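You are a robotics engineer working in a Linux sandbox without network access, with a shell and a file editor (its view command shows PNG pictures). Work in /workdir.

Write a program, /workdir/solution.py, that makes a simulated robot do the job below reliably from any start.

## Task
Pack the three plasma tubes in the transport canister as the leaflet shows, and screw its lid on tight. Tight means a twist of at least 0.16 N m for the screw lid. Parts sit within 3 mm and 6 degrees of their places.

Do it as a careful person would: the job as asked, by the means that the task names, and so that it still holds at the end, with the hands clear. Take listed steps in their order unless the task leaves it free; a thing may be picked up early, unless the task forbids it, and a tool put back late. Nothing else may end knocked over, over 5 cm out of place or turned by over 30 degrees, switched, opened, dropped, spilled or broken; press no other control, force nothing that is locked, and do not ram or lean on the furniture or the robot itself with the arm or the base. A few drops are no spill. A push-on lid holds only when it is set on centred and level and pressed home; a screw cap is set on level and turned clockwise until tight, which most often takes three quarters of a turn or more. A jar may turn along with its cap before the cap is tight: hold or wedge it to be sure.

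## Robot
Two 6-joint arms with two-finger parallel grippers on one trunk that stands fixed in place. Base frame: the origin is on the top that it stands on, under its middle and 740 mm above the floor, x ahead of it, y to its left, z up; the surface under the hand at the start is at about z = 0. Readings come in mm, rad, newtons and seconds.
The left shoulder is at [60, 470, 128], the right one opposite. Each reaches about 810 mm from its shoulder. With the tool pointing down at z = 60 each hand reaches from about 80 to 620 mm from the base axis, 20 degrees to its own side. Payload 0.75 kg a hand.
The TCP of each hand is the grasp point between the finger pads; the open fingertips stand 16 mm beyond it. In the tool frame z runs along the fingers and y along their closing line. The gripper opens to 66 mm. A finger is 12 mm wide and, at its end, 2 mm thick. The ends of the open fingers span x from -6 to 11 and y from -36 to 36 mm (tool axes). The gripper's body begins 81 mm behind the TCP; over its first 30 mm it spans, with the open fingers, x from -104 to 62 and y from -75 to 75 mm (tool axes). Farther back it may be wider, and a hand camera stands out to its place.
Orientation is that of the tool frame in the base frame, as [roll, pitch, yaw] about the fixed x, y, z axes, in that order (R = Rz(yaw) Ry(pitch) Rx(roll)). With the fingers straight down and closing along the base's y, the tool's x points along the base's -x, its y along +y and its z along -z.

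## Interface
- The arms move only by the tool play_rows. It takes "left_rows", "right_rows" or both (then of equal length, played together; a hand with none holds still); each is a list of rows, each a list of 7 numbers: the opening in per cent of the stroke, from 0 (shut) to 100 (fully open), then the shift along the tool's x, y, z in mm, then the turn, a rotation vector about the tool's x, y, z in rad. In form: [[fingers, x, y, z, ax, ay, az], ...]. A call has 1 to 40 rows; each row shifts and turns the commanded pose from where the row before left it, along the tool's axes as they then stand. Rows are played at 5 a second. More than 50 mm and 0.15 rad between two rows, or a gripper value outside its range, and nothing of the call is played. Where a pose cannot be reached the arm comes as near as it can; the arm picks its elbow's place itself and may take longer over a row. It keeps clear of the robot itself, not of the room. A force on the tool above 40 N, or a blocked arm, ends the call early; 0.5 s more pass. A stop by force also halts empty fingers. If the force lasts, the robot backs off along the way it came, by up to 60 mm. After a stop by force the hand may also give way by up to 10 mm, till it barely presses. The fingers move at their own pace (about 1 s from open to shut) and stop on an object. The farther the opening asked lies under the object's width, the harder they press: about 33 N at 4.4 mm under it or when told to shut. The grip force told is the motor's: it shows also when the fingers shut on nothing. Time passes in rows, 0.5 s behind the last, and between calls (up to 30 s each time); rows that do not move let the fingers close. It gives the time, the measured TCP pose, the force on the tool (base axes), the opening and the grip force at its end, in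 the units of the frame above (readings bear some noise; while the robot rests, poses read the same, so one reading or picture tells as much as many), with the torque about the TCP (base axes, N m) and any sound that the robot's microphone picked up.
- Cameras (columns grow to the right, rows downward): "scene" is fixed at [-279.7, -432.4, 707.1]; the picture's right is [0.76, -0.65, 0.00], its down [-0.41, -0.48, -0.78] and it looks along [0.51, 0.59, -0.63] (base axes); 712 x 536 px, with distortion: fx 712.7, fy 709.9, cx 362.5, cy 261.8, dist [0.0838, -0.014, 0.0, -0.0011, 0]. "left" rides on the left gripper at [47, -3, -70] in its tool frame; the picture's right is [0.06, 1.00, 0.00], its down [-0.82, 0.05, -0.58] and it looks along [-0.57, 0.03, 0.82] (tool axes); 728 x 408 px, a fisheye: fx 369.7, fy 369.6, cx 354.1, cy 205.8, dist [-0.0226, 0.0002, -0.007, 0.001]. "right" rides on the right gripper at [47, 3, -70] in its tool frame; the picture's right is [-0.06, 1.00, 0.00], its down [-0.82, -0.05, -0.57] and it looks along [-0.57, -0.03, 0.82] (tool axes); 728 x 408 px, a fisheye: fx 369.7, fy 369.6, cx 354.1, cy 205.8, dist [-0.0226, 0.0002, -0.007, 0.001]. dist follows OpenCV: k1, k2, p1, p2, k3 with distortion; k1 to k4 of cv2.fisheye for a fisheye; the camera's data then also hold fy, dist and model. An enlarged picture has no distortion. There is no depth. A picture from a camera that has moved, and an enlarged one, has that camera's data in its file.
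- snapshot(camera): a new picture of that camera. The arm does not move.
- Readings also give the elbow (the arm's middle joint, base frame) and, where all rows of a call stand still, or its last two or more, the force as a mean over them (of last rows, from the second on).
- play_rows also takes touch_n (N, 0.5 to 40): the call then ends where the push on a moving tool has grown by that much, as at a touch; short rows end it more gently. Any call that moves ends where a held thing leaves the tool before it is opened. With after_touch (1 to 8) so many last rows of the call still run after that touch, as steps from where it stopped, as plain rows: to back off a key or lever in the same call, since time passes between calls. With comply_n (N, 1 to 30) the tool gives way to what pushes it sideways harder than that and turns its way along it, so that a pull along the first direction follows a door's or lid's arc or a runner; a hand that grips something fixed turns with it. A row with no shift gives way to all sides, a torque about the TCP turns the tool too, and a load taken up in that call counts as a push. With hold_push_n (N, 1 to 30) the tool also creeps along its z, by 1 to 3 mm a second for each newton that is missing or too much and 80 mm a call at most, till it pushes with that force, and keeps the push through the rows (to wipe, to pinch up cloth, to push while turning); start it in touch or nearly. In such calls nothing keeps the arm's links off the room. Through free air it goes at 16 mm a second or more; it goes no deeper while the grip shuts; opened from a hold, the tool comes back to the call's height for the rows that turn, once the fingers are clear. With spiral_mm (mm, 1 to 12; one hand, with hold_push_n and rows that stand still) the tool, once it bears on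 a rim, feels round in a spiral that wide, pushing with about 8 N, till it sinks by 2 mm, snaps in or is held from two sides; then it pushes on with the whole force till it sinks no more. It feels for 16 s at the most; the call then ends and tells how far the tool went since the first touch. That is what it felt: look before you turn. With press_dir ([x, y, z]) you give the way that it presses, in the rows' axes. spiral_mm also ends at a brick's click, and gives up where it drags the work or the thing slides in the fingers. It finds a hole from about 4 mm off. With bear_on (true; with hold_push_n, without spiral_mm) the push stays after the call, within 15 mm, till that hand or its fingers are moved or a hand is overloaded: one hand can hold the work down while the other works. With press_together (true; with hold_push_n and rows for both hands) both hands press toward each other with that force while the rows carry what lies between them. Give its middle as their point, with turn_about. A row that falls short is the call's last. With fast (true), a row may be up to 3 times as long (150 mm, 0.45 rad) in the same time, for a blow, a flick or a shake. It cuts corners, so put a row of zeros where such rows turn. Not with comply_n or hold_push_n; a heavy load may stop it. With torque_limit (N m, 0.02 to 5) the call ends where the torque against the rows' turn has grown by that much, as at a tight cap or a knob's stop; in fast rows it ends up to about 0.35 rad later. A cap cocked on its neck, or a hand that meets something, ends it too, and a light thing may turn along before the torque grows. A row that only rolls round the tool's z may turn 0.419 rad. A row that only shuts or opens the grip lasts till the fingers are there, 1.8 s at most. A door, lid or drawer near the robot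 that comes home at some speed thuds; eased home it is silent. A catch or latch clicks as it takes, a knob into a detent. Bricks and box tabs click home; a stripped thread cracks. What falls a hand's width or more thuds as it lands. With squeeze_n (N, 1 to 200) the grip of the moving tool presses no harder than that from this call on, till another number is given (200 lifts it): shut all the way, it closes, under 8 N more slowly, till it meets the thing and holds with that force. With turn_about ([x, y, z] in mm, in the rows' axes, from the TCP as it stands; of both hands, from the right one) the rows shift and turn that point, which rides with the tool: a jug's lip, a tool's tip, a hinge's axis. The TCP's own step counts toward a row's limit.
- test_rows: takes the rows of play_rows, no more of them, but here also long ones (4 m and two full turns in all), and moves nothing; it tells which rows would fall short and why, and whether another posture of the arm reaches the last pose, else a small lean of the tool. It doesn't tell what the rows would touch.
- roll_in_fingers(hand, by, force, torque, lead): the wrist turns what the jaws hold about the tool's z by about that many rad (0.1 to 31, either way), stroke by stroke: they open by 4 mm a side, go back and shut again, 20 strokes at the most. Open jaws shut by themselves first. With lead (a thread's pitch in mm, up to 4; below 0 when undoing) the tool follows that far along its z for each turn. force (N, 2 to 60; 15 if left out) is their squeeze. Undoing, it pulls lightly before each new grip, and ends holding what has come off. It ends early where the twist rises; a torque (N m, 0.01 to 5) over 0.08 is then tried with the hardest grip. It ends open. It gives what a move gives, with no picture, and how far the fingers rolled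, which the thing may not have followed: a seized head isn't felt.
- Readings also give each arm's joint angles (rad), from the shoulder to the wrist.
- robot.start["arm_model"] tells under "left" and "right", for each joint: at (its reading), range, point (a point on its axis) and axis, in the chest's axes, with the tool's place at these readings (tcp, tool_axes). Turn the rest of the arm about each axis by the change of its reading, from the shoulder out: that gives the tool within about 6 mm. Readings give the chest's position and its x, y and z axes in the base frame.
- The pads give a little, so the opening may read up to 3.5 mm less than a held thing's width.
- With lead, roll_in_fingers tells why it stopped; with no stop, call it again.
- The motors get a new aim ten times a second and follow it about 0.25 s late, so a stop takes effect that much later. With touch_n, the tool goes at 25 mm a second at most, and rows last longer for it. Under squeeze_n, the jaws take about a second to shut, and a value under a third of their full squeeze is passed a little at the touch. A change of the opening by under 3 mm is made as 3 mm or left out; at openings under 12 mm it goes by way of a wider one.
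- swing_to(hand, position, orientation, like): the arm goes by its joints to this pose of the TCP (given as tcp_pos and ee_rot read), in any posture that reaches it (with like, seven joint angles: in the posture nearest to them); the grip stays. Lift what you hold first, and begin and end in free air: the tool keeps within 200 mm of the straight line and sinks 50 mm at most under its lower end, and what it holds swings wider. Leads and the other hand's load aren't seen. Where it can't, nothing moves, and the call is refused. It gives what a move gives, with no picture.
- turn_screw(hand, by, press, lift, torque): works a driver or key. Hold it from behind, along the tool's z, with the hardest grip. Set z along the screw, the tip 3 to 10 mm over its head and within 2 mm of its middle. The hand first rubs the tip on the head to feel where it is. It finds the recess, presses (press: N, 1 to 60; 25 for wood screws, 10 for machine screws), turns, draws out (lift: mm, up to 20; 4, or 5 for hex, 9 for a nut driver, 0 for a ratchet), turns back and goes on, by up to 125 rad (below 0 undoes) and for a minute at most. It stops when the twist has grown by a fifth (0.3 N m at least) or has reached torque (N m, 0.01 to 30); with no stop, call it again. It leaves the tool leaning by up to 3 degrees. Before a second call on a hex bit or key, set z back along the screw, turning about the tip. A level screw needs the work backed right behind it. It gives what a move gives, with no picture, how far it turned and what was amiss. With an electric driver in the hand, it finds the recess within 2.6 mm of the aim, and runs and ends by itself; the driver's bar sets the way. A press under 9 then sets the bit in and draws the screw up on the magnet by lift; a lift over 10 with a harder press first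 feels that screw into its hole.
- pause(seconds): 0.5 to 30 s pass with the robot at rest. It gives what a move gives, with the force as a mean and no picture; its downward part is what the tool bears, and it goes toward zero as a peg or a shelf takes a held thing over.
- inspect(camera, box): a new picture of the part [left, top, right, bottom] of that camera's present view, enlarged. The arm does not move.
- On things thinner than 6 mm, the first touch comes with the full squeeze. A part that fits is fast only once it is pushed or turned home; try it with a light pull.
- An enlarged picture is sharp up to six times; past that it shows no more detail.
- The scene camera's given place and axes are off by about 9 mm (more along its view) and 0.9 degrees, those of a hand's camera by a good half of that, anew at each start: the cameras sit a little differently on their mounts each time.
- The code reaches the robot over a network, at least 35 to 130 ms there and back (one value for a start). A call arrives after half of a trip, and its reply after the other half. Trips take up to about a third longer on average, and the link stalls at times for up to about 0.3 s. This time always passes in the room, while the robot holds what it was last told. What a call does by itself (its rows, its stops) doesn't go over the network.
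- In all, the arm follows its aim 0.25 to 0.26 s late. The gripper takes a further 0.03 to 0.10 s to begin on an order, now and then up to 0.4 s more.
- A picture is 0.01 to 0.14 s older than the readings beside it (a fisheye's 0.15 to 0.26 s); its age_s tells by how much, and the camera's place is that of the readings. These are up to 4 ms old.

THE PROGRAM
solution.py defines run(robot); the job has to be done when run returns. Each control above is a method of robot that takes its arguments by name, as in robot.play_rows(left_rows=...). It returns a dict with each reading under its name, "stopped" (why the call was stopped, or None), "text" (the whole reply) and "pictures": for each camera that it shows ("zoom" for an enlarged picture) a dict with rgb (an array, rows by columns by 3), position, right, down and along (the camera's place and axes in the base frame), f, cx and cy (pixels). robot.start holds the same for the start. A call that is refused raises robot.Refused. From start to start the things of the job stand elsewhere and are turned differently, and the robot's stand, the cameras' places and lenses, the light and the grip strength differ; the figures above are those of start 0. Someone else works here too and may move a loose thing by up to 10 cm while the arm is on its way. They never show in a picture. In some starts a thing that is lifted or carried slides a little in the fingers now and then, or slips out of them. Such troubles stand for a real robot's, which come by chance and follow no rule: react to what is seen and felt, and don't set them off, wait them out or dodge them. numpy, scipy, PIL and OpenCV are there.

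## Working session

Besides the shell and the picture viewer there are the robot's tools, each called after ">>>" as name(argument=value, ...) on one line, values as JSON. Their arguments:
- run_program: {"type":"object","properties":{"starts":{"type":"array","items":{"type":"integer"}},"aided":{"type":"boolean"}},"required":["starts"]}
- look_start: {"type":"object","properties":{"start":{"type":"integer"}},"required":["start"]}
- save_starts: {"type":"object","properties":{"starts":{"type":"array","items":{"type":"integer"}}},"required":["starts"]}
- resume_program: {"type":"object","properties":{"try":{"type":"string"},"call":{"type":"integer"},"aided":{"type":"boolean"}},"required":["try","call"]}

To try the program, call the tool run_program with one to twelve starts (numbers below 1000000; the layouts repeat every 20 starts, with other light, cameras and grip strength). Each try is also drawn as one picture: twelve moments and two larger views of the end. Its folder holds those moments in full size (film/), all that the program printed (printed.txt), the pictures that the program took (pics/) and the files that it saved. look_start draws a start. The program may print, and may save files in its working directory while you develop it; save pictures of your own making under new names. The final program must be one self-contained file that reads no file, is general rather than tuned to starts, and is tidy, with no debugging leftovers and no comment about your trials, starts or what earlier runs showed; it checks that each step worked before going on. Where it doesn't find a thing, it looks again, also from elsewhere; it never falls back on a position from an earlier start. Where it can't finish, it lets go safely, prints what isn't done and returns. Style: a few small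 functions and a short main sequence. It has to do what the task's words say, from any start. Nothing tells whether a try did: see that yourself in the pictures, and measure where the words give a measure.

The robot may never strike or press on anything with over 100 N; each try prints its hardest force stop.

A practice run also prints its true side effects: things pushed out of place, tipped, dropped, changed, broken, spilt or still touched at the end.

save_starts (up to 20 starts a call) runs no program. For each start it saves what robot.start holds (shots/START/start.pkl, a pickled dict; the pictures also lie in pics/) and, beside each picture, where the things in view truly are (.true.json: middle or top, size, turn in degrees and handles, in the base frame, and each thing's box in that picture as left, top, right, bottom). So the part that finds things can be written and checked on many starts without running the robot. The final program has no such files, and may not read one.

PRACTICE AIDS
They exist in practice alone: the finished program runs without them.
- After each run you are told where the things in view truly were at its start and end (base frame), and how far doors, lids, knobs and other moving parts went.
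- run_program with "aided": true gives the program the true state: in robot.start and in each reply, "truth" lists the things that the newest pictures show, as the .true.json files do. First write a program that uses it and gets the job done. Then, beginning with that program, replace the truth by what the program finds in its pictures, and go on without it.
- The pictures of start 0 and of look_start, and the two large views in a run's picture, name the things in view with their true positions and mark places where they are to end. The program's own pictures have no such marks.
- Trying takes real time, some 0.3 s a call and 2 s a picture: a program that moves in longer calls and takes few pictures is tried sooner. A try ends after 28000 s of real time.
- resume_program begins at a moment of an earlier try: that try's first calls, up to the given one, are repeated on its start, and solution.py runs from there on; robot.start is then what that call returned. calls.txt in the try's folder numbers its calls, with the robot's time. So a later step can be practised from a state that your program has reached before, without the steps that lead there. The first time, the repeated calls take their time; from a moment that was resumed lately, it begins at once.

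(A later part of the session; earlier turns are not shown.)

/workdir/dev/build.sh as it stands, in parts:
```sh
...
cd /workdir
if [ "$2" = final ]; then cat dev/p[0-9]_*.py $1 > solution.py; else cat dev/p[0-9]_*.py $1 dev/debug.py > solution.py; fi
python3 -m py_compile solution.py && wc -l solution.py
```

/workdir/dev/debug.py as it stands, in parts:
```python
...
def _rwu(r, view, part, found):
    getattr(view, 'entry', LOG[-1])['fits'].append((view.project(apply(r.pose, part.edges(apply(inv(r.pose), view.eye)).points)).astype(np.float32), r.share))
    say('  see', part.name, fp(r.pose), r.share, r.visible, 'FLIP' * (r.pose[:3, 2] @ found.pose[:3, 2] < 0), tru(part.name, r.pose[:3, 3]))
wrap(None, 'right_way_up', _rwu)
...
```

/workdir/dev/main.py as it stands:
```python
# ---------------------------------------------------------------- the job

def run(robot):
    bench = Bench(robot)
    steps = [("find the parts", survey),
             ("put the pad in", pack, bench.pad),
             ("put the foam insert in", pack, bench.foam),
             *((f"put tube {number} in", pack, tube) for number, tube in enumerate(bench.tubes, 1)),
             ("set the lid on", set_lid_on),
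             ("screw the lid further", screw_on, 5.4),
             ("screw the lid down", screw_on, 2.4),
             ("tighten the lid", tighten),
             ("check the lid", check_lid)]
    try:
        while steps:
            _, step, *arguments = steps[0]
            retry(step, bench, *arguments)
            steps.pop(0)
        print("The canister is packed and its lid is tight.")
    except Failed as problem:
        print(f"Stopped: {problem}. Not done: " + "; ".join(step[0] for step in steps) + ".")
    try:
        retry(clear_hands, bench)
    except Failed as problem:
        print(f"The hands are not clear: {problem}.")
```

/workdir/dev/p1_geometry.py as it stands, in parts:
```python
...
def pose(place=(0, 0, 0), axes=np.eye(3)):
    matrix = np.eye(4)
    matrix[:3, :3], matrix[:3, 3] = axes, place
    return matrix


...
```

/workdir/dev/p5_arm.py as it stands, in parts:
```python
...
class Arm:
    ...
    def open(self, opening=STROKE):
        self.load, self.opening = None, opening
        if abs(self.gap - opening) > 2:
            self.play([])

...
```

```bash
cd /workdir && python3 - <<'E'
import re
s=open('dev/debug.py').read()
s=s.replace("'FLIP' * (r.pose[:3, 2] @ found.pose[:3, 2] < 0)","'FLIP' * int(r.pose[:3, 2] @ found.pose[:3, 2] < 0)")
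open('dev/debug.py','w').write(s)
E
dev/build.sh dev/main.py; cat dev/p1_geometry.py dev/p2_edges.py dev/p3_parts.py dev/p4_find.py
```

```text
1668 solution.py
"""Pack pad, foam insert and three plasma tubes in the canister and screw its lid on.

Lengths are in mm, angles in rad. A pose is a 4 x 4 matrix in the base frame. Every part is
a cylinder whose outline is fitted to the edges in the pictures of the hand cameras.
"""
import itertools
from collections import namedtuple
from functools import partial

import cv2
import numpy as np
from numpy.linalg import inv, norm
from scipy.optimize import least_squares
from scipy.spatial.transform import Rotation

X, Y, Z = np.eye(3)
DEG = np.pi / 180


class Failed(Exception):
    """A step could not be done."""


# ---------------------------------------------------------------- geometry

def unit(v):
    return v / np.maximum(norm(v, axis=-1, keepdims=True), 1e-12)


def angle(a, b):
    return np.arccos(np.clip(unit(a) @ unit(b), -1, 1))


def turn(vector):
    """Rotation matrix of a rotation vector."""
    return cv2.Rodrigues(np.array(vector, float))[0]


def turn_of(matrix):
    return Rotation.from_matrix(matrix).as_rotvec()


def turn_onto(a, b):
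    """The smallest rotation that takes direction a to direction b."""
    return turn(unit(np.cross(a, b + 1e-7 * np.array([1, 2, 3]))) * angle(a, b))


def pose(place=(0, 0, 0), axes=np.eye(3)):
    matrix = np.eye(4)
    matrix[:3, :3], matrix[:3, 3] = axes, place
    return matrix


def apply(frame, points):
    return np.asarray(points, float) @ frame[:3, :3].T + frame[:3, 3]


def shifted(frame, shift):
    return pose(frame[:3, 3] + shift, frame[:3, :3])


def spin(yaw):
    return pose(axes=turn(Z * yaw))


def downward(yaw, pitch=0.0):
    """Axes of a tool that points down; pitch swings its fingers toward its camera's side."""
    return turn(Z * yaw) @ np.diag([-1.0, 1, -1]) @ turn(Y * pitch)


def nudged(frame, x):
    """A pose shifted by x[:3] and turned by x[3:] degrees, in its own axes."""
    return frame @ pose(x[:3], turn(x[3:] * DEG))


def around(angles):
    """Directions in the x-y plane."""
    return np.stack([np.cos(angles), np.sin(angles), np.zeros_like(angles)], -1)


def grid(reach, step, heights=(0,)):
    """Shifts on a square grid, at some heights."""
    along = np.arange(-reach, reach + 0.1, step)
    return np.stack(np.meshgrid(along, along, heights), -1).reshape(-1, 3)


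def realigned(old, new):
    """A round part's new pose, with its old turn about its own axis."""
    return pose(new[:3, 3], turn_onto(old[:3, 2], new[:3, 2]) @ old[:3, :3])


# ---------------------------------------------------------------- arm model

SIDES = {"left": -1, "right": 1}
UPPER_ARM, FOREARM, HAND, ELBOW_BEND = 305.9, 300.0, 199.75, 0.196
JOINT_LOW = np.array([-3.0, -1.7, 0.52, -2.9, -1.7, -2.95])
JOINT_HIGH = np.array([3.0, 1.15, 2.95, 2.9, 2.1, 2.95])
STIFFNESS = np.array([43, 265, 227, 10, 37, 10.0])        # of the joints, in N m to a rad
FRICTION = 1e-3 * np.array([[-2, -37, -14.5, -3.7, -2.5, -3], [2.8, -2.5, -1.2, 3, 5.6, 3.6]])
STROKE = 66.0
TIP = 16.0                                 # the fingertips' place along the tool's z
PAD_X = 3.5                                # the middle of the finger pads along the tool's x
FLANGE = np.array([[0, 0, 1.0], [0, 1, 0], [-1, 0, 0]])


def shoulder(side):
    return np.array([60, -470 * side, 128.0])


def tool_pose(side, q):
    """Forward kinematics of the six joints."""
    waist = turn(Z * side * q[0])
    fore = waist @ turn(Y * (q[1] + q[2] - np.pi / 2))
    axes = fore @ turn(X * side * q[3]) @ turn(Y * q[4]) @ turn(X * side * q[5]) @ FLANGE
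    upper = waist @ turn(Y * (q[1] + ELBOW_BEND))
    return pose(shoulder(side) + UPPER_ARM * upper[:, 2] + FOREARM * fore[:, 0] + HAND * axes[:, 2], axes)


def joints_for(side, frame, bend=1):
    """Inverse kinematics, with the elbow up and the wrist bent down (1) or up (-1)."""
    wrist = frame[:3, 3] - HAND * frame[:3, 2] - shoulder(side)
    wrist *= min(1, 600 / norm(wrist))
    heading, out, span = np.arctan2(wrist[1], wrist[0]), np.hypot(*wrist[:2]), norm(wrist)
    cosine = (UPPER_ARM ** 2 + span ** 2 - FOREARM ** 2) / (2 * UPPER_ARM * span)
    lean = np.arctan2(out, wrist[2]) - np.arccos(np.clip(cosine, -1, 1))
    dip = np.arctan2(UPPER_ARM * np.cos(lean) - wrist[2], out - UPPER_ARM * np.sin(lean))
    m = (turn(Z * heading) @ turn(Y * dip)).T @ frame[:3, :3] @ FLANGE.T
    return np.array([side * heading, lean - ELBOW_BEND, dip + np.pi / 2 - lean + ELBOW_BEND,
                     side * np.arctan2(bend * m[1, 0], -bend * m[2, 0]), bend * np.arccos(np.clip(m[0, 0], -1, 1)),
                     side * np.arctan2(bend * m[0, 1], bend * m[0, 2])])


def friction(q):
    """By how much a joint's command has to lead it to turn it back (first row) or on (second row)."""
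    out = UPPER_ARM * np.sin(q[1] + ELBOW_BEND) + FOREARM * np.sin(q[1] + q[2])
    return FRICTION - np.outer([8.8e-5, 2.4e-5], np.eye(6)[1]) * (out - 400)     # the shoulder's grows with its load


def slack(q):
    """How far the joints are from their limits, from a straight wrist, and the hand from the forearm."""
    return min(*(q - JOINT_LOW), *(JOINT_HIGH - q), abs(q[4]) - 0.3, max(1.85 - q[4], 2.3 - abs(q[5])))


def camera_mount(side):
    """The hand camera's given pose in the tool frame."""
    along = unit(np.array([-0.574, -0.034 * side, 0.818]))
    down = unit(np.cross(along, [-0.0596 * side, 0.9982, 0]))
    return pose([47.2, 2.9 * side, -69.7 + 0.25 * side], np.c_[np.cross(down, along), down, along])


# ---------------------------------------------------------------- edge fitting

BRIGHT = np.array([1, 1, 1]) / 3          # tints: weights on the logarithms of red, green, blue
DARK = -BRIGHT
YELLOW = np.array([-1.2, 2.2, -1.0])
ORANGE = np.array([1.0, -0.6, -0.4])
PURPLE = np.array([0.6, -1.2, 0.6])
TAN = np.array([1.0, 0, -1.0])
ANY = np.zeros(3)                         # an edge between any two colours

Edges = namedtuple("Edges", "points normals tints")
Fit = namedtuple("Fit", "pose share visible")


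class View:
    """An undistorted picture, the camera's pose, and the pixels that the hand hides."""

    def __init__(self, picture, camera):
        self.rgb = cv2.GaussianBlur(picture["rgb"].astype(np.float32), (0, 0), 1.0)
        self.f, self.middle = picture["f"], np.array([picture["cx"], picture["cy"]])
        self.eye, self.axes = camera[:3, 3], camera[:3, :3]
        self.size = np.array(self.rgb.shape[1::-1])
        self.hidden = np.zeros(self.rgb.shape[:2], np.uint8)

    def project(self, points):
        p = (points - self.eye) @ self.axes
        return p[..., :2] / np.maximum(p[..., 2:], 1.0) * self.f + self.middle

    def ray(self, pixel):
        pixel = (np.asarray(pixel, float) - self.middle) / self.f
        return unit(np.concatenate([pixel, np.ones_like(pixel[..., :1])], -1) @ self.axes.T)

    def scale(self, point):
        """Pixels to the mm near a point."""
        return self.f / max((point - self.eye) @ self.axes[:, 2], 20.0)

    def hide(self, points, grow=4):
        ahead = points[(points - self.eye) @ self.axes[:, 2] > 10]
        if len(ahead):
            hull = cv2.convexHull(np.clip(self.project(ahead), -2e4, 2e4).astype(np.int32))
            cv2.fillConvexPoly(self.hidden, hull, 1)
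            cv2.polylines(self.hidden, [hull], True, 1, 2 * grow)

    def shows(self, pixels):
        inside = np.all((pixels > 2) & (pixels < self.size - 3), -1)
        u, v = np.moveaxis(np.clip(pixels, 0, self.size - 1).astype(int), -1, 0)
        return inside & (self.hidden[v, u] == 0)

    def colours(self, pixels):
        """Colours at an n x m array of pixels."""
        return cv2.remap(self.rgb, pixels.astype(np.float32), None, cv2.INTER_LINEAR,
                         borderMode=cv2.BORDER_REPLICATE)

    def tint_at(self, points, tint):
        """A tint's strength at an n x m array of points; not a number where they are hidden."""
        pixels = self.project(points)
        return np.where(self.shows(pixels), shades(self.colours(pixels)) @ tint, np.nan)


def shades(rgb):
    return np.log(rgb + 12)


def edges(eye, points, tangents, inward, tint):
    """Edge points with the outward normals of their planes of sight; the tint lies inward."""
    normals = unit(np.cross(points - eye, tangents))
    normals *= -np.sign(np.sum(normals * inward, -1, keepdims=True))
    return Edges(points, normals, np.tile(tint, (len(points), 1)))


def joined(*lists):
    return Edges(*map(np.vstack, zip(*lists)))


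def only(model, keep):
    return Edges(*(values[keep] for values in model))


def line(eye, a, b, inward, tint, count):
    return edges(eye, np.linspace(a, b, count), b - a, inward, tint)


def circle(eye, centre, radius, tint, count):
    out = around(np.arange(count) * 2 * np.pi / count)
    return edges(eye, centre + radius * out, np.cross(Z, out), -out, tint)


def near_side(eye, model):
    """Which points on a cylinder round the z axis have their wall turned toward the eye."""
    return np.sum((eye - model.points)[:, :2] * model.points[:, :2], 1) > 0


def surface(profile, count=72):
    """Points on the solid of revolution of a list of (radius, height)."""
    out = around(np.arange(count) * 2 * np.pi / count)
    return np.vstack([radius * out + height * Z for radius, height in profile])


def outline(eye, profile, tint, count):
    """Evenly spaced points on the silhouette of a convex solid of revolution."""
    points = surface(profile)
    middle = points.mean(0)
    seen = (points - eye) @ turn_onto(Z, middle - eye)
    flat = seen[:, :2] / np.maximum(seen[:, 2:], 1.0)
    hull = cv2.convexHull(flat.astype(np.float32), returnPoints=False)[:, 0]
    hull = np.r_[hull, hull[0]]
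    along = np.r_[0, np.cumsum(norm(np.diff(flat[hull], axis=0), axis=1))] + 1e-9 * np.arange(len(hull))
    index = np.interp((np.arange(count) + 0.5) / count * along[-1], along, np.arange(len(hull)))
    first, second = points[hull[index.astype(int)]], points[hull[index.astype(int) + 1]]
    samples = first + index[:, None] % 1 * (second - first)
    return edges(eye, samples, second - first, middle - samples, tint)


def falls(model, change):
    """How much each edge point's tint falls off, given changes of colour with the points last but one."""
    return np.where(model.tints.any(1), np.sum(change * model.tints, -1), np.abs(change).mean(-1))


def search(view, model, reach):
    """For each edge point, how far along its normal its tint falls off most, in pixels."""
    pixels, across = view.project(model.points), unit((model.normals @ view.axes)[:, :2])
    steps = np.arange(-np.ceil(reach) - 4, np.ceil(reach) + 4.1, 0.5)
    track = pixels[:, None] + across[:, None] * steps[:, None]
    rgb = view.colours(track)
    change, steps = shades(rgb[:, :-8]) - shades(rgb[:, 8:]), steps[4:-4]
    fall = falls(model, change.swapaxes(0, 1)).T * view.shows(track[:, 4:-4])
    best = np.argmax(fall * np.exp(-0.5 * (steps / reach) ** 2), 1)
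    slope = norm(rgb[:, 2:-6] - rgb[:, 6:-2], axis=-1)
    weight = slope ** 4 * (np.abs(steps - steps[best, None]) <= 2) + 1e-9
    clear = fall[np.arange(len(best)), best] > 0.05
    return weight @ steps / weight.sum(1), across, clear & view.shows(pixels)


def fit(view, model, guess, shift, tilt, spin=10.0):
    """Adjust a pose, known to so many mm and degrees, till the edges model(eye) lie on the picture's.

    Gives it with the share of the visible edge points that match and the share that is visible.
    """
    spread, x = np.array([shift, shift, shift, tilt, tilt, spin], float), np.zeros(6)
    scale = view.scale(guess[:3, 3])
    reach, close = np.clip(shift * scale, 3, 40), max(1.5, 0.4 * scale)
    for width in np.r_[np.geomspace(reach, close + 1, int(2 + 2 * np.log2(reach))), close + 1]:
        frame = nudged(guess, x)
        local = model(apply(inv(frame), view.eye))
        placed = Edges(apply(frame, local.points), local.normals @ frame[:3, :3].T, local.tints)
        miss, across, good = search(view, placed, width)
        pixels, step = view.project(placed.points), np.zeros(6)
        slopes = np.array([np.sum((view.project(apply(nudged(guess, x + dx), local.points)) - pixels) * across, 1)
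                           for dx in 0.01 * np.eye(6)]).T / 0.01
        for tolerance in (width, width / 2, width / 3, width / 3):
            weight = good / (1 + ((miss - slopes @ step) / tolerance) ** 2) ** 2 / (1 + width / 3) ** 2
            step = np.linalg.solve(slopes.T * weight @ slopes + np.diag(spread ** -2),
                                   slopes.T @ (weight * miss) - x / spread ** 2)
        x = x + step
    matched, visible = good / (1 + ((miss - slopes @ step) / close) ** 4), view.shows(pixels)
    return Fit(nudged(guess, x), matched.sum() / max(visible.sum(), 1), visible.mean())


def best_shift(view, model, guess, shifts, width=1.5):
    """The guess, shifted to where the model's tints fall off most within so many mm, and how much."""
    local = model(apply(inv(guess), view.eye))
    across = unit((local.normals @ guess[:3, :3].T @ view.axes)[:, :2]) * width * view.scale(guess[:3, 3])
    pixels = view.project(apply(guess, local.points) + shifts[:, None])
    change = shades(view.colours(pixels - across)) - shades(view.colours(pixels + across))
    scores = np.mean(np.tanh(3 * falls(local, change)) * view.shows(pixels), 1)
    return shifted(guess, shifts[np.argmax(scores)]), scores.max()


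# ---------------------------------------------------------------- the parts

class Part(namedtuple("Part", "name radius half profile tint details depth squeeze")):
    """A round part. Its origin is its middle, and its z axis points to the end that belongs on top.

    The profile is that of its tinted piece. It is gripped depth mm below its top with squeeze newtons.
    """

    def edges(self, eye):
        return joined(outline(eye, self.profile, self.tint, 90), *self.details(eye))

    def hull(self, frame):
        return apply(frame, surface([(self.radius, -self.half), (self.radius, self.half)], 24))

    def foot(self, frame):
        """The height of its lowest point."""
        return self.hull(frame)[:, 2].min()

    @property
    def size(self):
        return np.hypot(self.radius, self.half)

    @property
    def opening(self):
        return min(2 * self.radius + 14, STROKE)

    @property
    def patch(self):
        """The middle of its tinted piece, along its axis."""
        return (self.profile[0][1] + self.profile[-1][1]) / 2


def rounded(radius, top, bevel):
    return [(radius - bevel * (1 - np.cos(a)), top - bevel * (1 - np.sin(a))) for a in np.linspace(0, np.pi / 2, 4)]


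def canister_details(eye):
    return [circle(eye, 30 * Z, 23.5, DARK, 70)]


def pad_details(eye):
    shoulder_line = circle(eye, 6.5 * np.sign(eye[2]) * Z, 22.45, ANY, 50)
    return [only(shoulder_line, near_side(eye, shoulder_line))]


def foam_details(eye):
    return [circle(eye, (hole - 0.5 * Z) * [1, 1, np.sign(eye[2])], 6.75, DARK, 16) for hole in HOLES
            if abs(eye[2]) - 25 > 0.4 * norm(eye)]


def tube_details(eye, low):
    body = outline(eye, [(6.5, 23)] + [(r, -z) for r, z in rounded(6.5, 40.5, 6.5)], ANY, 90)
    body.tints[body.points[:, 2] < -18] = TAN
    return [only(body, (body.points[:, 2] > low) & (body.points[:, 2] < 14))]


def lid_details(eye):
    return [circle(eye, -28.5 * Z, 27.2, DARK, 40)] if eye[2] < -29.5 - 0.3 * norm(eye) else []


HOLES = 12 * around(np.arange(3) * 2 * np.pi / 3) + 25 * Z
CAP = [(7, 23.5), (7.8, 24.5)] + rounded(7.8, 40.5, 2)
CANISTER = Part("canister", 26.5, 31, [(26.5, -31), (26.5, 31)], ANY, canister_details, 20, 20)
PAD = Part("pad", 22.5, 8, [(21, -8), (22.45, -6.5), (22.45, 6.5), (21, 8)], YELLOW, pad_details, 9.5, 5)
FOAM = Part("foam insert", 22.5, 25, [(22.45, -25), (22.45, 25)], DARK, foam_details, 12, 8)
TUBE = Part("tube", 8, 40.5, CAP, 0.6 * PURPLE + 0.35 * DARK, partial(tube_details, low=-41), 14, 12)
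RACKED_TUBE = TUBE._replace(details=partial(tube_details, low=-10))
LID = Part("lid", 30, 29.5, [(29.7, -29.5), (30, -29)] + rounded(30, 29.5, 3.5), ORANGE, lid_details, 24, 200)

# Heights of the middles of the packed parts, and of the lid when set on and when screwed down.
PAD_HOME, FOAM_HOME, TUBE_HOME, LID_SET_ON, LID_HOME = 12.0, 45.0, 60.5, 86.0, 79.7
THREAD = 0.52                              # mm of travel to a rad


# ---------------------------------------------------------------- finding parts in a picture

def leaning(tilt, count):
    """Axes that lean by so many degrees, all round."""
    return list(around(np.arange(count) * 2 * np.pi / count) * np.sin(tilt * DEG) + Z * np.cos(tilt * DEG))


# A way for a part to lie about: its possible axes, the height of its tinted piece, and how that looks from
# above: at a height (level), a tint is stronger on one circle (inner) than on another (outer).
Lie = namedtuple("Lie", "part axes height level tint inner outer")
STANDING = [Z] + leaning(11, 6) + leaning(22, 10)
LOOSE_CANISTER = Lie(CANISTER, [Z], 31, 62, BRIGHT, 25, 20.5)
LOOSE_PAD = Lie(PAD, STANDING + leaning(33, 12), 17, 20, YELLOW, 12, 33)
LOOSE_FOAM = Lie(FOAM, STANDING + leaning(90, 30)[:15], 27, 30, DARK, 15, 40)
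LOOSE_LID = Lie(LID, STANDING + leaning(90, 30)[:15], 35, 35, ORANGE, 18, 52)
TUBE_IN_RACK = Lie(RACKED_TUBE, [Z], 82.5, 82.5, PURPLE, 3, 17)
FALLEN_TUBE = Lie(TUBE, leaning(90, 48), 12, 12, PURPLE, 3, 17)
PAD_ON_RIM = LOOSE_PAD._replace(height=66, level=70)
FOAM_ON_RIM = LOOSE_FOAM._replace(axes=STANDING, height=84, level=87)
LID_ON_CANISTER = Lie(LID, [Z], 83, 83, ORANGE, 18, 52)
RING = around(np.arange(8) * np.pi / 4)
TABLE = np.moveaxis(np.mgrid[-70:370:2.0, -480:480:2.0, 0:1][..., 0], 0, -1)


def spots(view, lie):
    """Places where the picture looks as if a part lay there, the likeliest first."""
    score, places = 0, TABLE + lie.level * Z
    for out in around(np.arange(16) * np.pi / 8):
        inner, outer = (view.tint_at(places + radius * out, lie.tint) for radius in (lie.inner, lie.outer))
        score += np.nan_to_num(np.tanh(2 * (inner - outer))) / 16
    score = cv2.GaussianBlur(score, (0, 0), abs(lie.outer - lie.inner) / 10)
    peaks = (score > 0.25) & (score == cv2.dilate(score, np.ones((21, 21)))) & (places[..., 0] < 350)
    return (TABLE + lie.height * Z)[peaks][np.argsort(-score[peaks])]


def boards(view):
    """Where the table is covered by the tan boards. What lies in a shadow is bluer as well as darker."""
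    tan = view.tint_at(TABLE + 10 * Z, TAN + 0.3 * DARK)
    covered = np.nan_to_num(tan - np.nanmedian(tan[20:150, 80:400])) > 0.09
    covered = cv2.morphologyEx(covered.astype(np.uint8), cv2.MORPH_OPEN, np.ones((7, 7), np.uint8))
    return cv2.dilate(covered, np.ones((5, 5), np.uint8)) > 0


def purple_caps(view, foam):
    """How purple the picture is over each hole of the foam, where a packed tube has its cap."""
    caps = HOLES[:, None] + 6 * RING + (TUBE_HOME + TUBE.half - FOAM_HOME - FOAM.half) * Z
    return np.nan_to_num(view.tint_at(apply(foam, caps), PURPLE)).mean(1)


def spun(view, foam, filled=0):
    """The foam's pose, turned till its free holes lie on dark spots and the filled ones under purple ones."""
    holes = (HOLES[:, None] + 4.5 * RING) * [1, 1, np.sign(apply(inv(foam), view.eye)[2])]

    def score(frame):
        dark = np.nan_to_num(view.tint_at(apply(frame, holes), DARK) + 5).mean(1)
        return dark[filled:].sum() / max(3 - filled, 1) + purple_caps(view, frame)[:filled].sum()
    return max((foam @ spin(a * DEG) for a in (range(-180, 180, 2) if filled else range(-60, 60, 2))), key=score)


def flipped(frame):
    return frame @ pose(axes=turn(X * np.pi))


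def refine(view, part, guess, shift=3, tilt=5):
    """Fit a part's outline and then its details."""
    if part is FOAM:
        bare = partial(outline, profile=part.profile, tint=part.tint, count=90)
        guess, shift, tilt = spun(view, fit(view, bare, guess, shift, tilt).pose), 2, 3
    return fit(view, part.edges, guess, shift, tilt)


def scan(view, lie, spot, reach):
    """The likeliest pose of a part that lies within reach of a spot."""
    part = lie.part
    model = partial(outline, profile=part.profile, tint=part.tint, count=60) if part in (FOAM, LID) else part.edges
    guesses = [best_shift(view, model, pose(spot - axis * part.patch, turn_onto(Z, axis)), grid(reach, 2))
               for axis in lie.axes]
    guesses.sort(key=lambda guess: -guess[1])
    return max((refine(view, part, guess, 4, 8) for guess, _ in guesses[:5]), key=lambda found: found.share).pose


def pad_tilt(view, found):
    """The pad's outline fits more than one tilt; the edge of its face tells them apart."""
    def with_face(eye):
        return joined(PAD.edges(eye), circle(eye, PAD.half * np.sign(eye[2]) * Z, 21.1, ANY, 70))
    place = found.pose[:3, 3]
    axes = [found.pose[:3, 2]] + [turn_onto(Z, view.eye - place) @ axis for axis in leaning(12, 8) + leaning(26, 8)]
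    fits = [fit(view, PAD.edges, pose(place, turn_onto(Z, axis)), 2, 6) for axis in axes]
    return max(fits, key=lambda rough: fit(view, with_face, rough.pose, 0.3, 3).share)


def right_way_up(view, part, found):
    """Tell the lid's open end from its top; of pad and foam, either end may be on top."""
    def merit(lid):                        # it tells more if the mouth's inner edge matches too
        return lid.share + 0.13 * len(lid_details(apply(inv(lid.pose), view.eye))) + 0.03 * (lid is found)
    if part is LID:
        return max(found, refine(view, part, flipped(found.pose)), key=merit)
    if part is PAD:
        found = pad_tilt(view, found)
    if part in (PAD, FOAM) and found.pose[2, 2] < 0:
        return found._replace(pose=flipped(found.pose))
    return found
```

```bash
cd /workdir && cat dev/p5_arm.py dev/p6_bench.py
```

```text
# ---------------------------------------------------------------- arms

def finger_corners(gap, side):
    """The tip's near, far and outer corner and a point on the inner and the outer edge."""
    corners = np.array([[9, -0.1, TIP], [-0.9, -0.1, TIP], [9.1, 1.45, TIP], [-10.3, 2.5, -10], [14, 13.8, -10]])
    return (corners + Y * gap / 2) * [1, side, 1]


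def finger_edges(eye, gap):
    lists = []
    for side in (1, -1):
        near, far, outer, inner_edge, outer_edge = finger_corners(gap, side)
        lists += [line(eye, 0.85 * near + 0.15 * far, 0.9 * far + 0.1 * near, side * Y, DARK, 10),
                  line(eye, 0.95 * far + 0.05 * inner_edge, inner_edge, side * Y, DARK, 12),
                  line(eye, 0.95 * outer + 0.05 * outer_edge, outer_edge, -side * Y - X, DARK, 12)]
    return joined(*lists)


def finger_hull(gap, side):
    near, far, outer, inner_edge, outer_edge = finger_corners(gap, side)
    return np.array([near, far, outer, far + 2.6 * (inner_edge - far), outer + 2.4 * (outer_edge - outer)])


def loft(*sections):
    """Points that fill a body given by its sections: z, the least and most x, the least and most y."""
    slices = [row for a, b in zip(sections, sections[1:]) for row in np.linspace(a, b, abs(a[0] - b[0]) // 8 + 2)]
    return np.array([[x, y, z] for z, x0, x1, y0, y1 in slices
                     for x in np.linspace(x0, x1, int(x1 - x0) // 10 + 2)
                     for y in np.linspace(y0, y1, int(y1 - y0) // 12 + 2)])


FINGER = loft((16, -1, 9, 0, 3), (-10, -10, 14, 2, 14), (-50, -28, 28, 0, 26), (-81, -28, 28, 0, 26))
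BODY = np.vstack([loft((-81, -30, 30, -75, 75), (-100, -30, 30, -75, 75)),
                  loft((-95, -102, -30, -21, 21), (-116, -111, -30, -21, 21), (-134, -73, -70, -21, 21)),
                  loft((-66, 40, 56, -18, 18), (-82, 30, 68, -18, 18), (-100, 30, 60, -18, 18))])


def hand_points(gap):
    finger = FINGER + Y * gap / 2
    return np.vstack([finger, finger * [1, -1, 1], BODY])


def holding(part, pitch=0.0):
    """A part's pose in the tool frame: gripped from its top, or across its middle (a tube: its cap) at a pitch."""
    axes = downward(0, pitch).T
    if pitch == 0:
        return pose([PAD_X, 0, TIP - part.depth + part.half], axes)
    return pose(np.array([PAD_X, 0, TIP - min(0.5 * part.radius, 0.3 * part.half)]) - axes[:, 2] * part.patch, axes)


def squashed_foam(eye, closing, gap):
    """The outline of the foam when the fingers press it flat along their closing line."""
    scale = np.eye(3) + (gap / (2 * FOAM.radius) - 1) * np.outer(closing, closing)
    model = outline(inv(scale) @ eye, FOAM.profile, FOAM.tint, 120)
    return Edges(model.points @ scale, unit(model.normals @ inv(scale)), model.tints)


def find_in_fingers(view, part, tool, held, gap):
    """Fit a part that may have slid in the fingers or swung about their closing line."""
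    model = partial(squashed_foam, closing=held[1, :3], gap=gap) if part is FOAM else part.edges
    shifts = np.array([x * tool[:3, 0] - drop * Z for x in np.arange(-5, 5.1, 0.5) for drop in range(-12, 12)])
    pads = pose([PAD_X, 0, TIP - 6])
    swung = [tool @ nudged(pads, np.r_[0, 0, 0, 0, swing, 0]) @ inv(pads) @ held for swing in range(-36, 37, 3)]
    guesses = sorted((best_shift(view, model, guess, shifts, 0.8) for guess in swung), key=lambda guess: -guess[1])
    fits = [fit(view, model, guess, 1.5, 3, 1) for guess in [tool @ held] + [guess for guess, _ in guesses[:4]]]
    return max(fits, key=lambda found: found.share - norm((found.pose - tool @ held)[:3, 3]) / 200)


class Arm:
    """One arm with its load, and what has been learnt about its joint offsets, friction and camera."""

    def __init__(self, robot, name):
        self.robot, self.name, self.side = robot, name, SIDES[name]
        self.offsets = np.zeros(6)
        self.mount = camera_mount(self.side)
        self.drag = np.zeros((2, 6))       # what the joints' friction has beyond its usual values
        self.opening = STROKE
        self.load = self.held = None
        self.note(robot.start)
        self.aim, self.adrift = self.q.copy(), True      # the commanded joints, and whether they are a guess

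    def note(self, reply):
        axes = Rotation.from_euler("xyz", reply[self.name + "_ee_rot"]).as_matrix()
        self.bend = 1 if reply[self.name + "_joint angles"][5] > 0 else -1
        self.q = joints_for(self.side, pose(reply[self.name + "_tcp_pos"], axes), self.bend)
        self.gap = reply[self.name + "_finger_gap"]
        self.torque = reply[self.name + "_wrist_torque"][2]

    def call(self, control, **arguments):
        """Use a control of the robot and note its readings. Fails if it is cut short or the load is lost."""
        try:
            reply = control(**arguments)
        except self.robot.Refused as refusal:
            raise Failed(f"the {self.name} arm refused: {refusal}") from None
        self.note(reply)
        stopped = reply["stopped"] or "out of reach" in reply["text"]
        if stopped:
            self.aim, self.adrift = self.q.copy(), True
            self.note(self.robot.pause(seconds=2))
        if self.load and self.gap < self.load.part.radius:
            lost, self.load = self.load, None
            raise Failed(f"the {lost.part.name} has left the fingers")
        if stopped:
            raise Failed(f"the {self.name} arm was stopped")

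    def pose(self, q=None):
        return tool_pose(self.side, (self.q if q is None else q) + self.offsets)

    def joints(self, frame, bend=None):
        return joints_for(self.side, frame, bend or self.bend) - self.offsets

    def heading(self, place):
        """The direction from the shoulder to a place."""
        return np.arctan2(*(place - shoulder(self.side))[1::-1])

    def load_pose(self):
        return self.pose() @ self.held

    # ---- moving

    def play(self, rows, **options):
        """Play rows, then rest."""
        rows = [[100 * self.opening / STROKE, *map(float, row)] for row in [*rows, *np.zeros((4, 6))]]
        for first in range(0, len(rows), 40):
            self.call(self.robot.play_rows, **{self.name + "_rows": rows[first:first + 40]}, **options)

    def rows_to(self, aim):
        """Rows that take the commanded joints to these values."""
        for count in itertools.count(2):
            frames = [tool_pose(self.side, q) for q in np.linspace(self.aim, aim, count)]
            steps = [inv(a) @ b for a, b in zip(frames, frames[1:])]
            rows = [np.r_[step[:3, 3], turn_of(step[:3, :3])] for step in steps]
            if all(norm(row[:3]) < 45 and norm(row[3:]) < 0.135 for row in rows):
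                self.aim = aim
                return rows

    def drive(self, path, free=True):
        """Go through joint values, leading each joint's command by what its friction takes."""
        rows, last, way = [], self.q.copy(), np.zeros(6)
        for q in np.clip(path, JOINT_LOW, JOINT_HIGH):
            moving, (back, on) = np.abs(q - last) > 0.001, friction(q) + self.drag
            way, last = np.where(moving, q - last, way), np.where(moving, q, last)
            rows += self.rows_to(np.where(moving, q + np.where(way > 0, on, back), self.aim))
        self.play(rows)
        if free:
            self.drag += 0.15 * np.clip(last - self.q, -0.01, 0.01) * [way < 0, way > 0]

    def swing(self, q):
        """Command joint values outright."""
        frame, self.adrift = tool_pose(self.side, q), False
        self.call(self.robot.swing_to, hand=self.name, position=frame[:3, 3].tolist(), like=np.insert(q, 2, 0).tolist(),
                  orientation=Rotation.from_matrix(frame[:3, :3]).as_euler("xyz").tolist())
        self.aim = q

    def sweep(self, goal):
        """Go straight to joint values. Rows cannot lead through a straight wrist, so that bit is swung."""
        if self.adrift:
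            self.swing(self.aim)
        start = self.q.copy()
        if start[4] * goal[4] < 0:
            near, far = (start + (goal - start) * np.clip((bent - start[4]) / (goal[4] - start[4]), 0, 1)
                         for bent in (0.3 * self.bend, -0.3 * self.bend))
            self.sweep(near)
            self.swing(far)
            start = far
        self.drive(np.linspace(start, goal, int(np.abs((goal - start) * [2, 2, 2, 1, 1, 1]).max() / 0.12) + 2)[1:])

    def move(self, goal, step=25.0, free=True):
        """Go to a pose in a straight line. It is not free if the hand may touch something."""
        start = self.pose()
        swing, shift = turn_of(start[:3, :3].T @ goal[:3, :3]), goal[:3, 3] - start[:3, 3]
        count = int(max(norm(shift) / step, norm(swing) / 0.1)) + 1
        self.drive([self.joints(pose(start[:3, 3] + t * shift, start[:3, :3] @ turn(t * swing)))
                    for t in np.arange(1, count + 1) / count], free)

    def settle(self, goal):
        """Move to a pose and correct what the soft joints leave."""
        for tolerance in 0.7, 0.7, 0.8, 0.8, 1, 1, 1.5, 3:
            self.move(goal)
            if norm((self.pose() - goal)[:3, 3] * [1, 1, 0.5]) < tolerance:
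                return
        raise Failed(f"the {self.name} hand does not get to its place")

    def descend(self, goal):
        """Go down to a pose in short stages; gives False as soon as something holds the hand up."""
        drop = max((self.pose() - goal)[2, 3], 1)
        for above in np.linspace(drop, 0, int(drop / 9) + 2)[1:]:
            self.move(shifted(goal, above * Z), 4, free=False)
            if (self.pose() - goal)[2, 3] > above + 4:
                return False
        return True

    def press(self, frames, force):
        """Go through poses while pushing down: the soft joints are aimed beyond them by what gives the force."""
        levers = np.array([(self.pose(self.q + dq) - self.pose())[2, 3] for dq in 1e-5 * np.eye(6)]) / 1e-2
        extra, (back, on) = -force * levers / STIFFNESS, friction(self.q) + self.drag
        lead = (back + on) / 2
        if force:
            lead[1:3] = np.where(extra > 0, on, back)[1:3]
        self.play([row for frame in frames for row in self.rows_to(self.joints(frame) + lead + extra)])

    def relax(self):
        self.press([self.pose()], 0)

    def roll_to(self, joint):
        """Roll the wrist alone."""
        self.play(self.rows_to(np.r_[self.aim[:5], joint]))

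    def grip(self, squeeze):
        self.opening = 0.0
        self.play([], squeeze_n=squeeze)

    def open(self, opening=STROKE):
        self.load, self.opening = None, opening
        if abs(self.gap - opening) > 2:
            self.play([])

    # ---- looking

    def picture(self, centre, radius):
        """An enlarged picture of a ball given in the tool frame."""
        lens = self.robot.start["pictures"][self.name]
        p = apply(inv(self.mount), centre)
        u, v = np.array([lens["cx"], lens["cy"]]) + lens["f"] * angle(p, Z) * unit(p[:2])
        half = max(lens["f"] * np.arctan(radius / norm(p)), 55)
        height, width = lens["rgb"].shape[:2]
        u, v = np.clip(u, 0, width), np.clip(v, 0, height)
        tall = max(min(0.6 * half, v, height - v), 16)
        box = [max(u - half, 0), max(v - tall, 0), min(u + half, width), min(v + tall, height)]
        return self.robot.inspect(camera=self.name, box=[int(b) for b in box])["pictures"]["zoom"]

    def look(self, centre, radius):
        """A view of a ball given in the base frame."""
        picture = self.picture(apply(inv(self.pose()), centre), radius)
        view = View(picture, self.pose() @ self.mount)
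        for side in (1, -1):
            view.hide(apply(self.pose(), finger_hull(self.gap, side)))
        return view

    def find_mount(self):
        """Find where the camera sits from where it sees the open fingers."""
        given = camera_mount(self.side)
        view = View(self.picture(np.array([0, 0, 12.0]), 52), given)
        model = partial(finger_edges, gap=self.gap)
        shifts = np.mgrid[-11:11.1, -11:11.1, -18:18.1:2].reshape(3, -1).T @ view.axes.T
        found = fit(view, model, best_shift(view, model, pose(), shifts, 0.8)[0], 2, 0.1, 0.3)
        if found.share < 0.7:
            raise Failed(f"the {self.name} camera does not see its fingers")
        self.mount = inv(found.pose) @ given

    def calibrate(self, sightings):
        """Find the joint offsets that make sightings (joints, canister in the tool frame) agree; gives its pose."""
        def unknowns(x):
            return x[:6] * DEG, nudged(pose(Z * TIP), np.r_[0, 0, 0, x[9:]]) @ pose(-Z * TIP)

        def misfit(x):
            offsets, twist = unknowns(x)
            seen = np.array([tool_pose(self.side, q + offsets) @ twist @ held for q, held in sightings])
            return np.r_[x[:6] / [1, 0.7, 0.7, 3, 2.5, 1.5], (x[8] - CANISTER.half) / 1.5, x[9:] / 0.4,
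                         (seen[:, :3, 3] - x[6:9]).ravel() / 0.4, seen[:, :2, 2].ravel() / (0.2 * DEG)]
        best = least_squares(misfit, np.zeros(12))
        if np.abs(best.fun[10:]).max() > 6:
            raise Failed("the views of the canister do not agree")
        self.offsets, twist = unknowns(best.x)
        return pose(best.x[6:9]), twist


# ---------------------------------------------------------------- the bench: what lies where, and room to move

Solid = namedtuple("Solid", "pose radius half")
Plan = namedtuple("Plan", "cost frames bend")
YAWS = np.arange(24) * np.pi / 12
SAFE_HEIGHT = 118.0                        # over everything on the table but the lid on the canister
BOARD_HEIGHT = 14.0
VANTAGES = [(80, 230, 0, -0.2), (110, 90, 0, -0.1), (190, 300, np.pi / 2, -0.3), (200, 150, 0, 0.15)]
REACH = 525.0                              # from a shoulder, for a tool that points down over the canister


def post(low, high, radius):
    low, high = np.array(low, float), np.array(high, float)
    return Solid(pose((low + high) / 2, turn_onto(Z, high - low)), radius, norm(high - low) / 2)


STAND = [post([0, 0, 0], [0, 0, 80], 46), post([-15, 0, 80], [-130, 0, 440], 24)]
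STAND += [post([60, y, 0], [60, y, top], radius) for y in (470, -470) for radius, top in ((105, 22), (66, 175))]


def gap_to(solid, points):
    local = apply(inv(solid.pose), points)
    return np.maximum(norm(local[..., :2], axis=-1) - solid.radius, np.abs(local[..., 2]) - solid.half)


def corners(solid):
    return apply(solid.pose, surface([(solid.radius, z) for z in np.linspace(-solid.half, solid.half, 9)], 24))


def gap_to_robot(points):
    """How far points are from the room that the arms leave round their feet and the stand."""
    feet = [norm(points - [60, y, 30], axis=1).min() - 120 for y in (470, -470)]
    return min(*feet, *(gap_to(solid, points).min() - 10 for solid in STAND[:2]))


def gap_to_leaflet(points):
    """How far points are before the slope on which the leaflet can stand at the nearest."""
    return np.min(0.8 * (235 - points[:, 0]) + 0.6 * points[:, 2])


def in_reach(places, margin=0.0):
    """Whether both hands can work over the canister at these places, clear of the stand and the leaflet."""
    far = np.max([norm((places - shoulder(side))[..., :2], axis=-1) for side in (1, -1)], 0)
    return (far < REACH - margin) & (places[..., 0] > 100 + margin) & (places[..., 0] < 220 - margin)


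class Thing:
    """A part of the job: the ways in which it may lie about, and its pose while that is known."""

    def __init__(self, side, *lies):
        self.side, self.lies, self.lie, self.pose = side, lies, lies[0], None

    @property
    def part(self):
        return self.lie.part

    @property
    def place(self):
        return self.pose[:3, 3]

    def note(self, frame):
        """Note a pose that was seen; what can only stand upright is taken to do so."""
        patch = self.part.patch * Z
        self.pose = pose(apply(frame, patch) - patch) if len(self.lie.axes) == 1 else frame


class Bench:
    """The arms and the things on the table."""

    def __init__(self, robot):
        self.left, self.right = Arm(robot, "left"), Arm(robot, "right")
        self.canister, self.lid = Thing(1, LOOSE_CANISTER), Thing(1, LOOSE_LID)
        self.pad, self.foam = Thing(-1, LOOSE_PAD), Thing(-1, LOOSE_FOAM)
        self.tubes = [Thing(-1, TUBE_IN_RACK, FALLEN_TUBE) for _ in range(3)]
        self.things = [self.canister, *self.tubes, self.pad, self.foam, self.lid]
        self.rack, self.covered = [], np.zeros(TABLE.shape[:2], bool)
        self.packed, self.holes = [], pose()
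        self.visited, self.shunned = pose(), []    # the last pose gone to, and those after which a step failed

    def arms(self, side):
        """Both arms, the one on that side first."""
        return [self.left, self.right][::-1 if side > 0 else 1]

    def filled(self):
        """How many of the foam's holes hold a tube."""
        return sum(tube in self.packed for tube in self.tubes)

    def contents(self, canister):
        """What stands out of the canister when it has that pose."""
        if self.foam not in self.packed or canister is None:
            return []
        rim = canister[:3, 3] + CANISTER.half * Z
        return [post(rim, rim + 8 * Z, 22.5)] + [post(rim, rim + 39 * Z, 20)] * (self.filled() > 0)

    def solids(self, but=None, rack=True):
        """What is in the way, apart from a thing that is being dealt with."""
        mates = [self.canister, self.lid] if but is self.lid and but.lie is LID_ON_CANISTER else [but]
        things = [Solid(thing.pose, thing.part.radius, thing.part.half) for thing in self.things
                  if thing.pose is not None and thing not in mates]
        return things + self.contents(self.canister.pose) * (self.canister not in mates) + self.rack * rack + STAND

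    # ---- room

    def floor(self, points):
        """The height of the table or a board under points."""
        i, j = np.moveaxis(np.clip((points - TABLE[0, 0])[..., :2] / 2, 0, np.array(TABLE.shape[:2]) - 1), -1, 0)
        return BOARD_HEIGHT * self.covered[i.astype(int), j.astype(int)]

    def rate(self, arm, frames, bend, opening, but):
        """The cost of working in these poses: it grows near joint limits, other things and earlier failures."""
        joints = np.array([arm.joints(frame, bend) for frame in frames])
        ease = min(map(slack, joints))
        if ease < 0 or np.abs(joints - joints[0]).max() > 1.5:
            return np.inf
        points = np.vstack([apply(frame, hand_points(opening)) for frame in frames])
        room = min((gap_to(solid, points).min() for solid in self.solids(but)
                    if gap_to(solid, frames[0][:3, 3]) < 220), default=np.inf)
        room = min(room, gap_to_robot(points))
        if min(room, points[:, 2].min()) < -1:
            return np.inf
        return (4 * np.exp(-room / 5) + min(np.exp(-(points[:, 2] - self.floor(points)).min() / 3), 4)
                + min(np.exp(-gap_to_leaflet(points) / 15), 4) + np.exp(-ease / 0.15)
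                + 0.1 * np.abs(joints[0] - arm.q)[3:].sum() + (bend < 0)
                + sum(np.exp(-norm((frames[0] - old) * [1, 1, 1, 0.015]) / 0.6) for old in self.shunned))

    def choose(self, arm, options, opening, but=None):
        """The cheapest of some options, each a list of poses that belong together."""
        return min((Plan(self.rate(arm, frames, bend, opening, but), frames, bend)
                    for frames in options for bend in (1, -1)), key=lambda plan: plan.cost)

    def free_place(self, thing, near, allowed):
        """The nearest of the allowed places where a thing can stand on the bare table."""
        room = 2 * np.minimum(cv2.distanceTransform((~self.covered).astype(np.uint8), cv2.DIST_L2, 5), 100)
        for solid in self.solids(thing):
            room = np.minimum(room, gap_to(solid, TABLE + 20 * Z) - 25)
        cost = norm((TABLE - near)[..., :2], axis=-1) + 10 * np.maximum(thing.part.size + 4 - room, 0)
        return TABLE[allowed][np.argmin(cost[allowed])]

    # ---- travelling

    def travel(self, arm, goal, bend=1):
        """Go to a pose by way of a height at which the hand and its load pass over everything."""
        points = np.vstack([hand_points(arm.gap)[::5]] + ([arm.load.part.hull(arm.held)] if arm.load else []))
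        safe = max([SAFE_HEIGHT] + [solid.pose[2, 3] + solid.half + 10 for solid in self.solids()[:-len(STAND)]])
        routes = []
        for height in range(130, 330, 10):
            ends = [shifted(frame, Z * max(height - frame[2, 3], 0)) for frame in (arm.pose(), goal)]
            path = np.linspace(arm.joints(ends[0]), arm.joints(ends[1], bend), 15)
            swept = np.vstack([apply(arm.pose(q), points) for q in path])
            room = min(swept[:, 2].min() - safe, gap_to_leaflet(swept), gap_to_robot(swept) - 5)
            routes.append((min(room, 0) - height / 50, ends[0], path[-1]))
        _, above, joints = max(routes, key=lambda route: route[0])
        if norm(above - arm.pose()) > 1:
            arm.move(above)
        arm.sweep(joints)
        if norm((goal - arm.pose())[:3, 3]) > 5:
            arm.move(goal)

    def park(self, arm):
        goal = pose([190, -380 * arm.side, 240], downward(0))
        if norm(goal - arm.pose()) > 30:
            self.travel(arm, goal)

    def go(self, arm, goal, bend=1):
        """Travel, with the other arm out of the way."""
        self.visited = goal
        self.park(self.arms(-arm.side)[0])
        self.travel(arm, goal, bend)

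    def go_best(self, arm, options, opening, purpose, but=None):
        """Go to the first pose of the best option, and give all its poses."""
        plan = self.choose(arm, options, opening, but)
        if plan.cost == np.inf:
            raise Failed(f"the {arm.name} hand has no room to {purpose}")
        self.go(arm, plan.frames[0], plan.bend)
        return plan.frames

    # ---- looking

    def look(self, arm, centre, radius, but=None):
        """A view of a ball, without what the load and nearer things hide of it."""
        view = arm.look(centre, radius)
        for solid in self.solids(but):
            if norm((solid.pose[:3, 3] - view.eye)[:2]) < norm((centre - view.eye)[:2]) and gap_to(solid, centre) > 15:
                view.hide(corners(solid))
        if arm.load:
            view.hide(arm.load.part.hull(arm.load_pose()))
        return view

    def locate(self, view, thing, part, guess, reach):
        """Fit a thing's edges within reach of a guess, but for those that its contents hide."""
        fits, hidden = [], view.hidden
        for height in range(-12, 13, 4):
            view.hidden = hidden.copy()
            start, _ = best_shift(view, part.edges, guess, grid(reach, 1.5, (height,)))
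            for solid in self.contents(start) if thing is self.canister else []:
                view.hide(corners(solid))
            fits.append(refine(view, part, start))
        found = max(fits, key=lambda found: found.share - abs((found.pose - guess)[2, 3]) / 200)
        return right_way_up(view, part, found)

    def track(self, arm, thing, reach=20):
        """Look at a thing that is about where it was, and note its pose. Fails if it is not there."""
        view = self.look(arm, thing.place, thing.part.size + reach, thing)
        found = self.locate(view, thing, thing.part, thing.pose, reach)
        if found.share < 0.6 or found.visible < 0.35:
            thing.pose = None
            raise Failed(f"the {thing.part.name} is not where it was")
        thing.note(found.pose)
        return found.pose

    def examine(self, arm, thing, lie, spot, yaws, reach=24):
        """Take a closer look at a spot, and note the thing's pose if it lies there."""
        options = [[viewpoint(spot, yaw, pitch)] for yaw in yaws for pitch in (0, -0.3)]
        plan = self.choose(arm, options, STROKE)
        if plan.cost < np.inf:
            self.go(arm, plan.frames[0], plan.bend)
            view = self.look(arm, spot, lie.part.size + reach, thing)
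            found = self.locate(view, thing, lie.part, scan(view, lie, spot, reach), 12)
            height = apply(found.pose, lie.part.patch * Z)[2]
            if found.share > 0.66 and found.visible > 0.45 and abs(height - lie.height) < 0.7 * reach:
                thing.lie = lie
                thing.note(found.pose)

    def overview(self, arm, vantage):
        x, y, yaw, pitch = vantage
        self.go(arm, pose([x, -y * arm.side, 250], downward(yaw * arm.side, pitch)))
        return arm.look(np.array([150, -0.8 * y * arm.side, 0]), 330)

    def hide_known(self, view):
        for solid in self.solids(rack=False):
            view.hide(corners(solid), 2)

    def find(self, things, arms=None, reach=24):
        """Search the table with an empty hand, from one vantage point after the other."""
        for number, vantage in enumerate(VANTAGES):
            for arm in [arm for arm in arms or self.arms(things[0].side) if not arm.load]:
                if all(thing.pose is not None for thing in things):
                    return
                arm.open()
                view = self.overview(arm, vantage)
                for thing, lie in [(thing, lie) for thing in things for lie in thing.lies]:
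                    self.hide_known(view)
                    for spot in spots(view, lie)[:2 + number] if thing.pose is None else []:
                        yaws = arm.heading(spot) + arm.side * (-0.6, 0.6, -1.8, 1.8)[number] + np.array([-0.6, 0, 0.6])
                        if thing.pose is None:
                            self.examine(arm, thing, lie, spot, yaws, reach)
        missing = [thing.part.name for thing in things if thing.pose is None]
        if missing:
            raise Failed("not found: " + ", ".join(missing))


def viewpoint(place, yaw, pitch, height=150):
    """A pose of the tool from which its camera sees a place well."""
    axes = downward(yaw, pitch)
    start = place + 30 * axes[:, 0]
    return pose(start + axes[:, 2] * (max(height, place[2] + 75) - start[2]) / axes[2, 2], axes)
```

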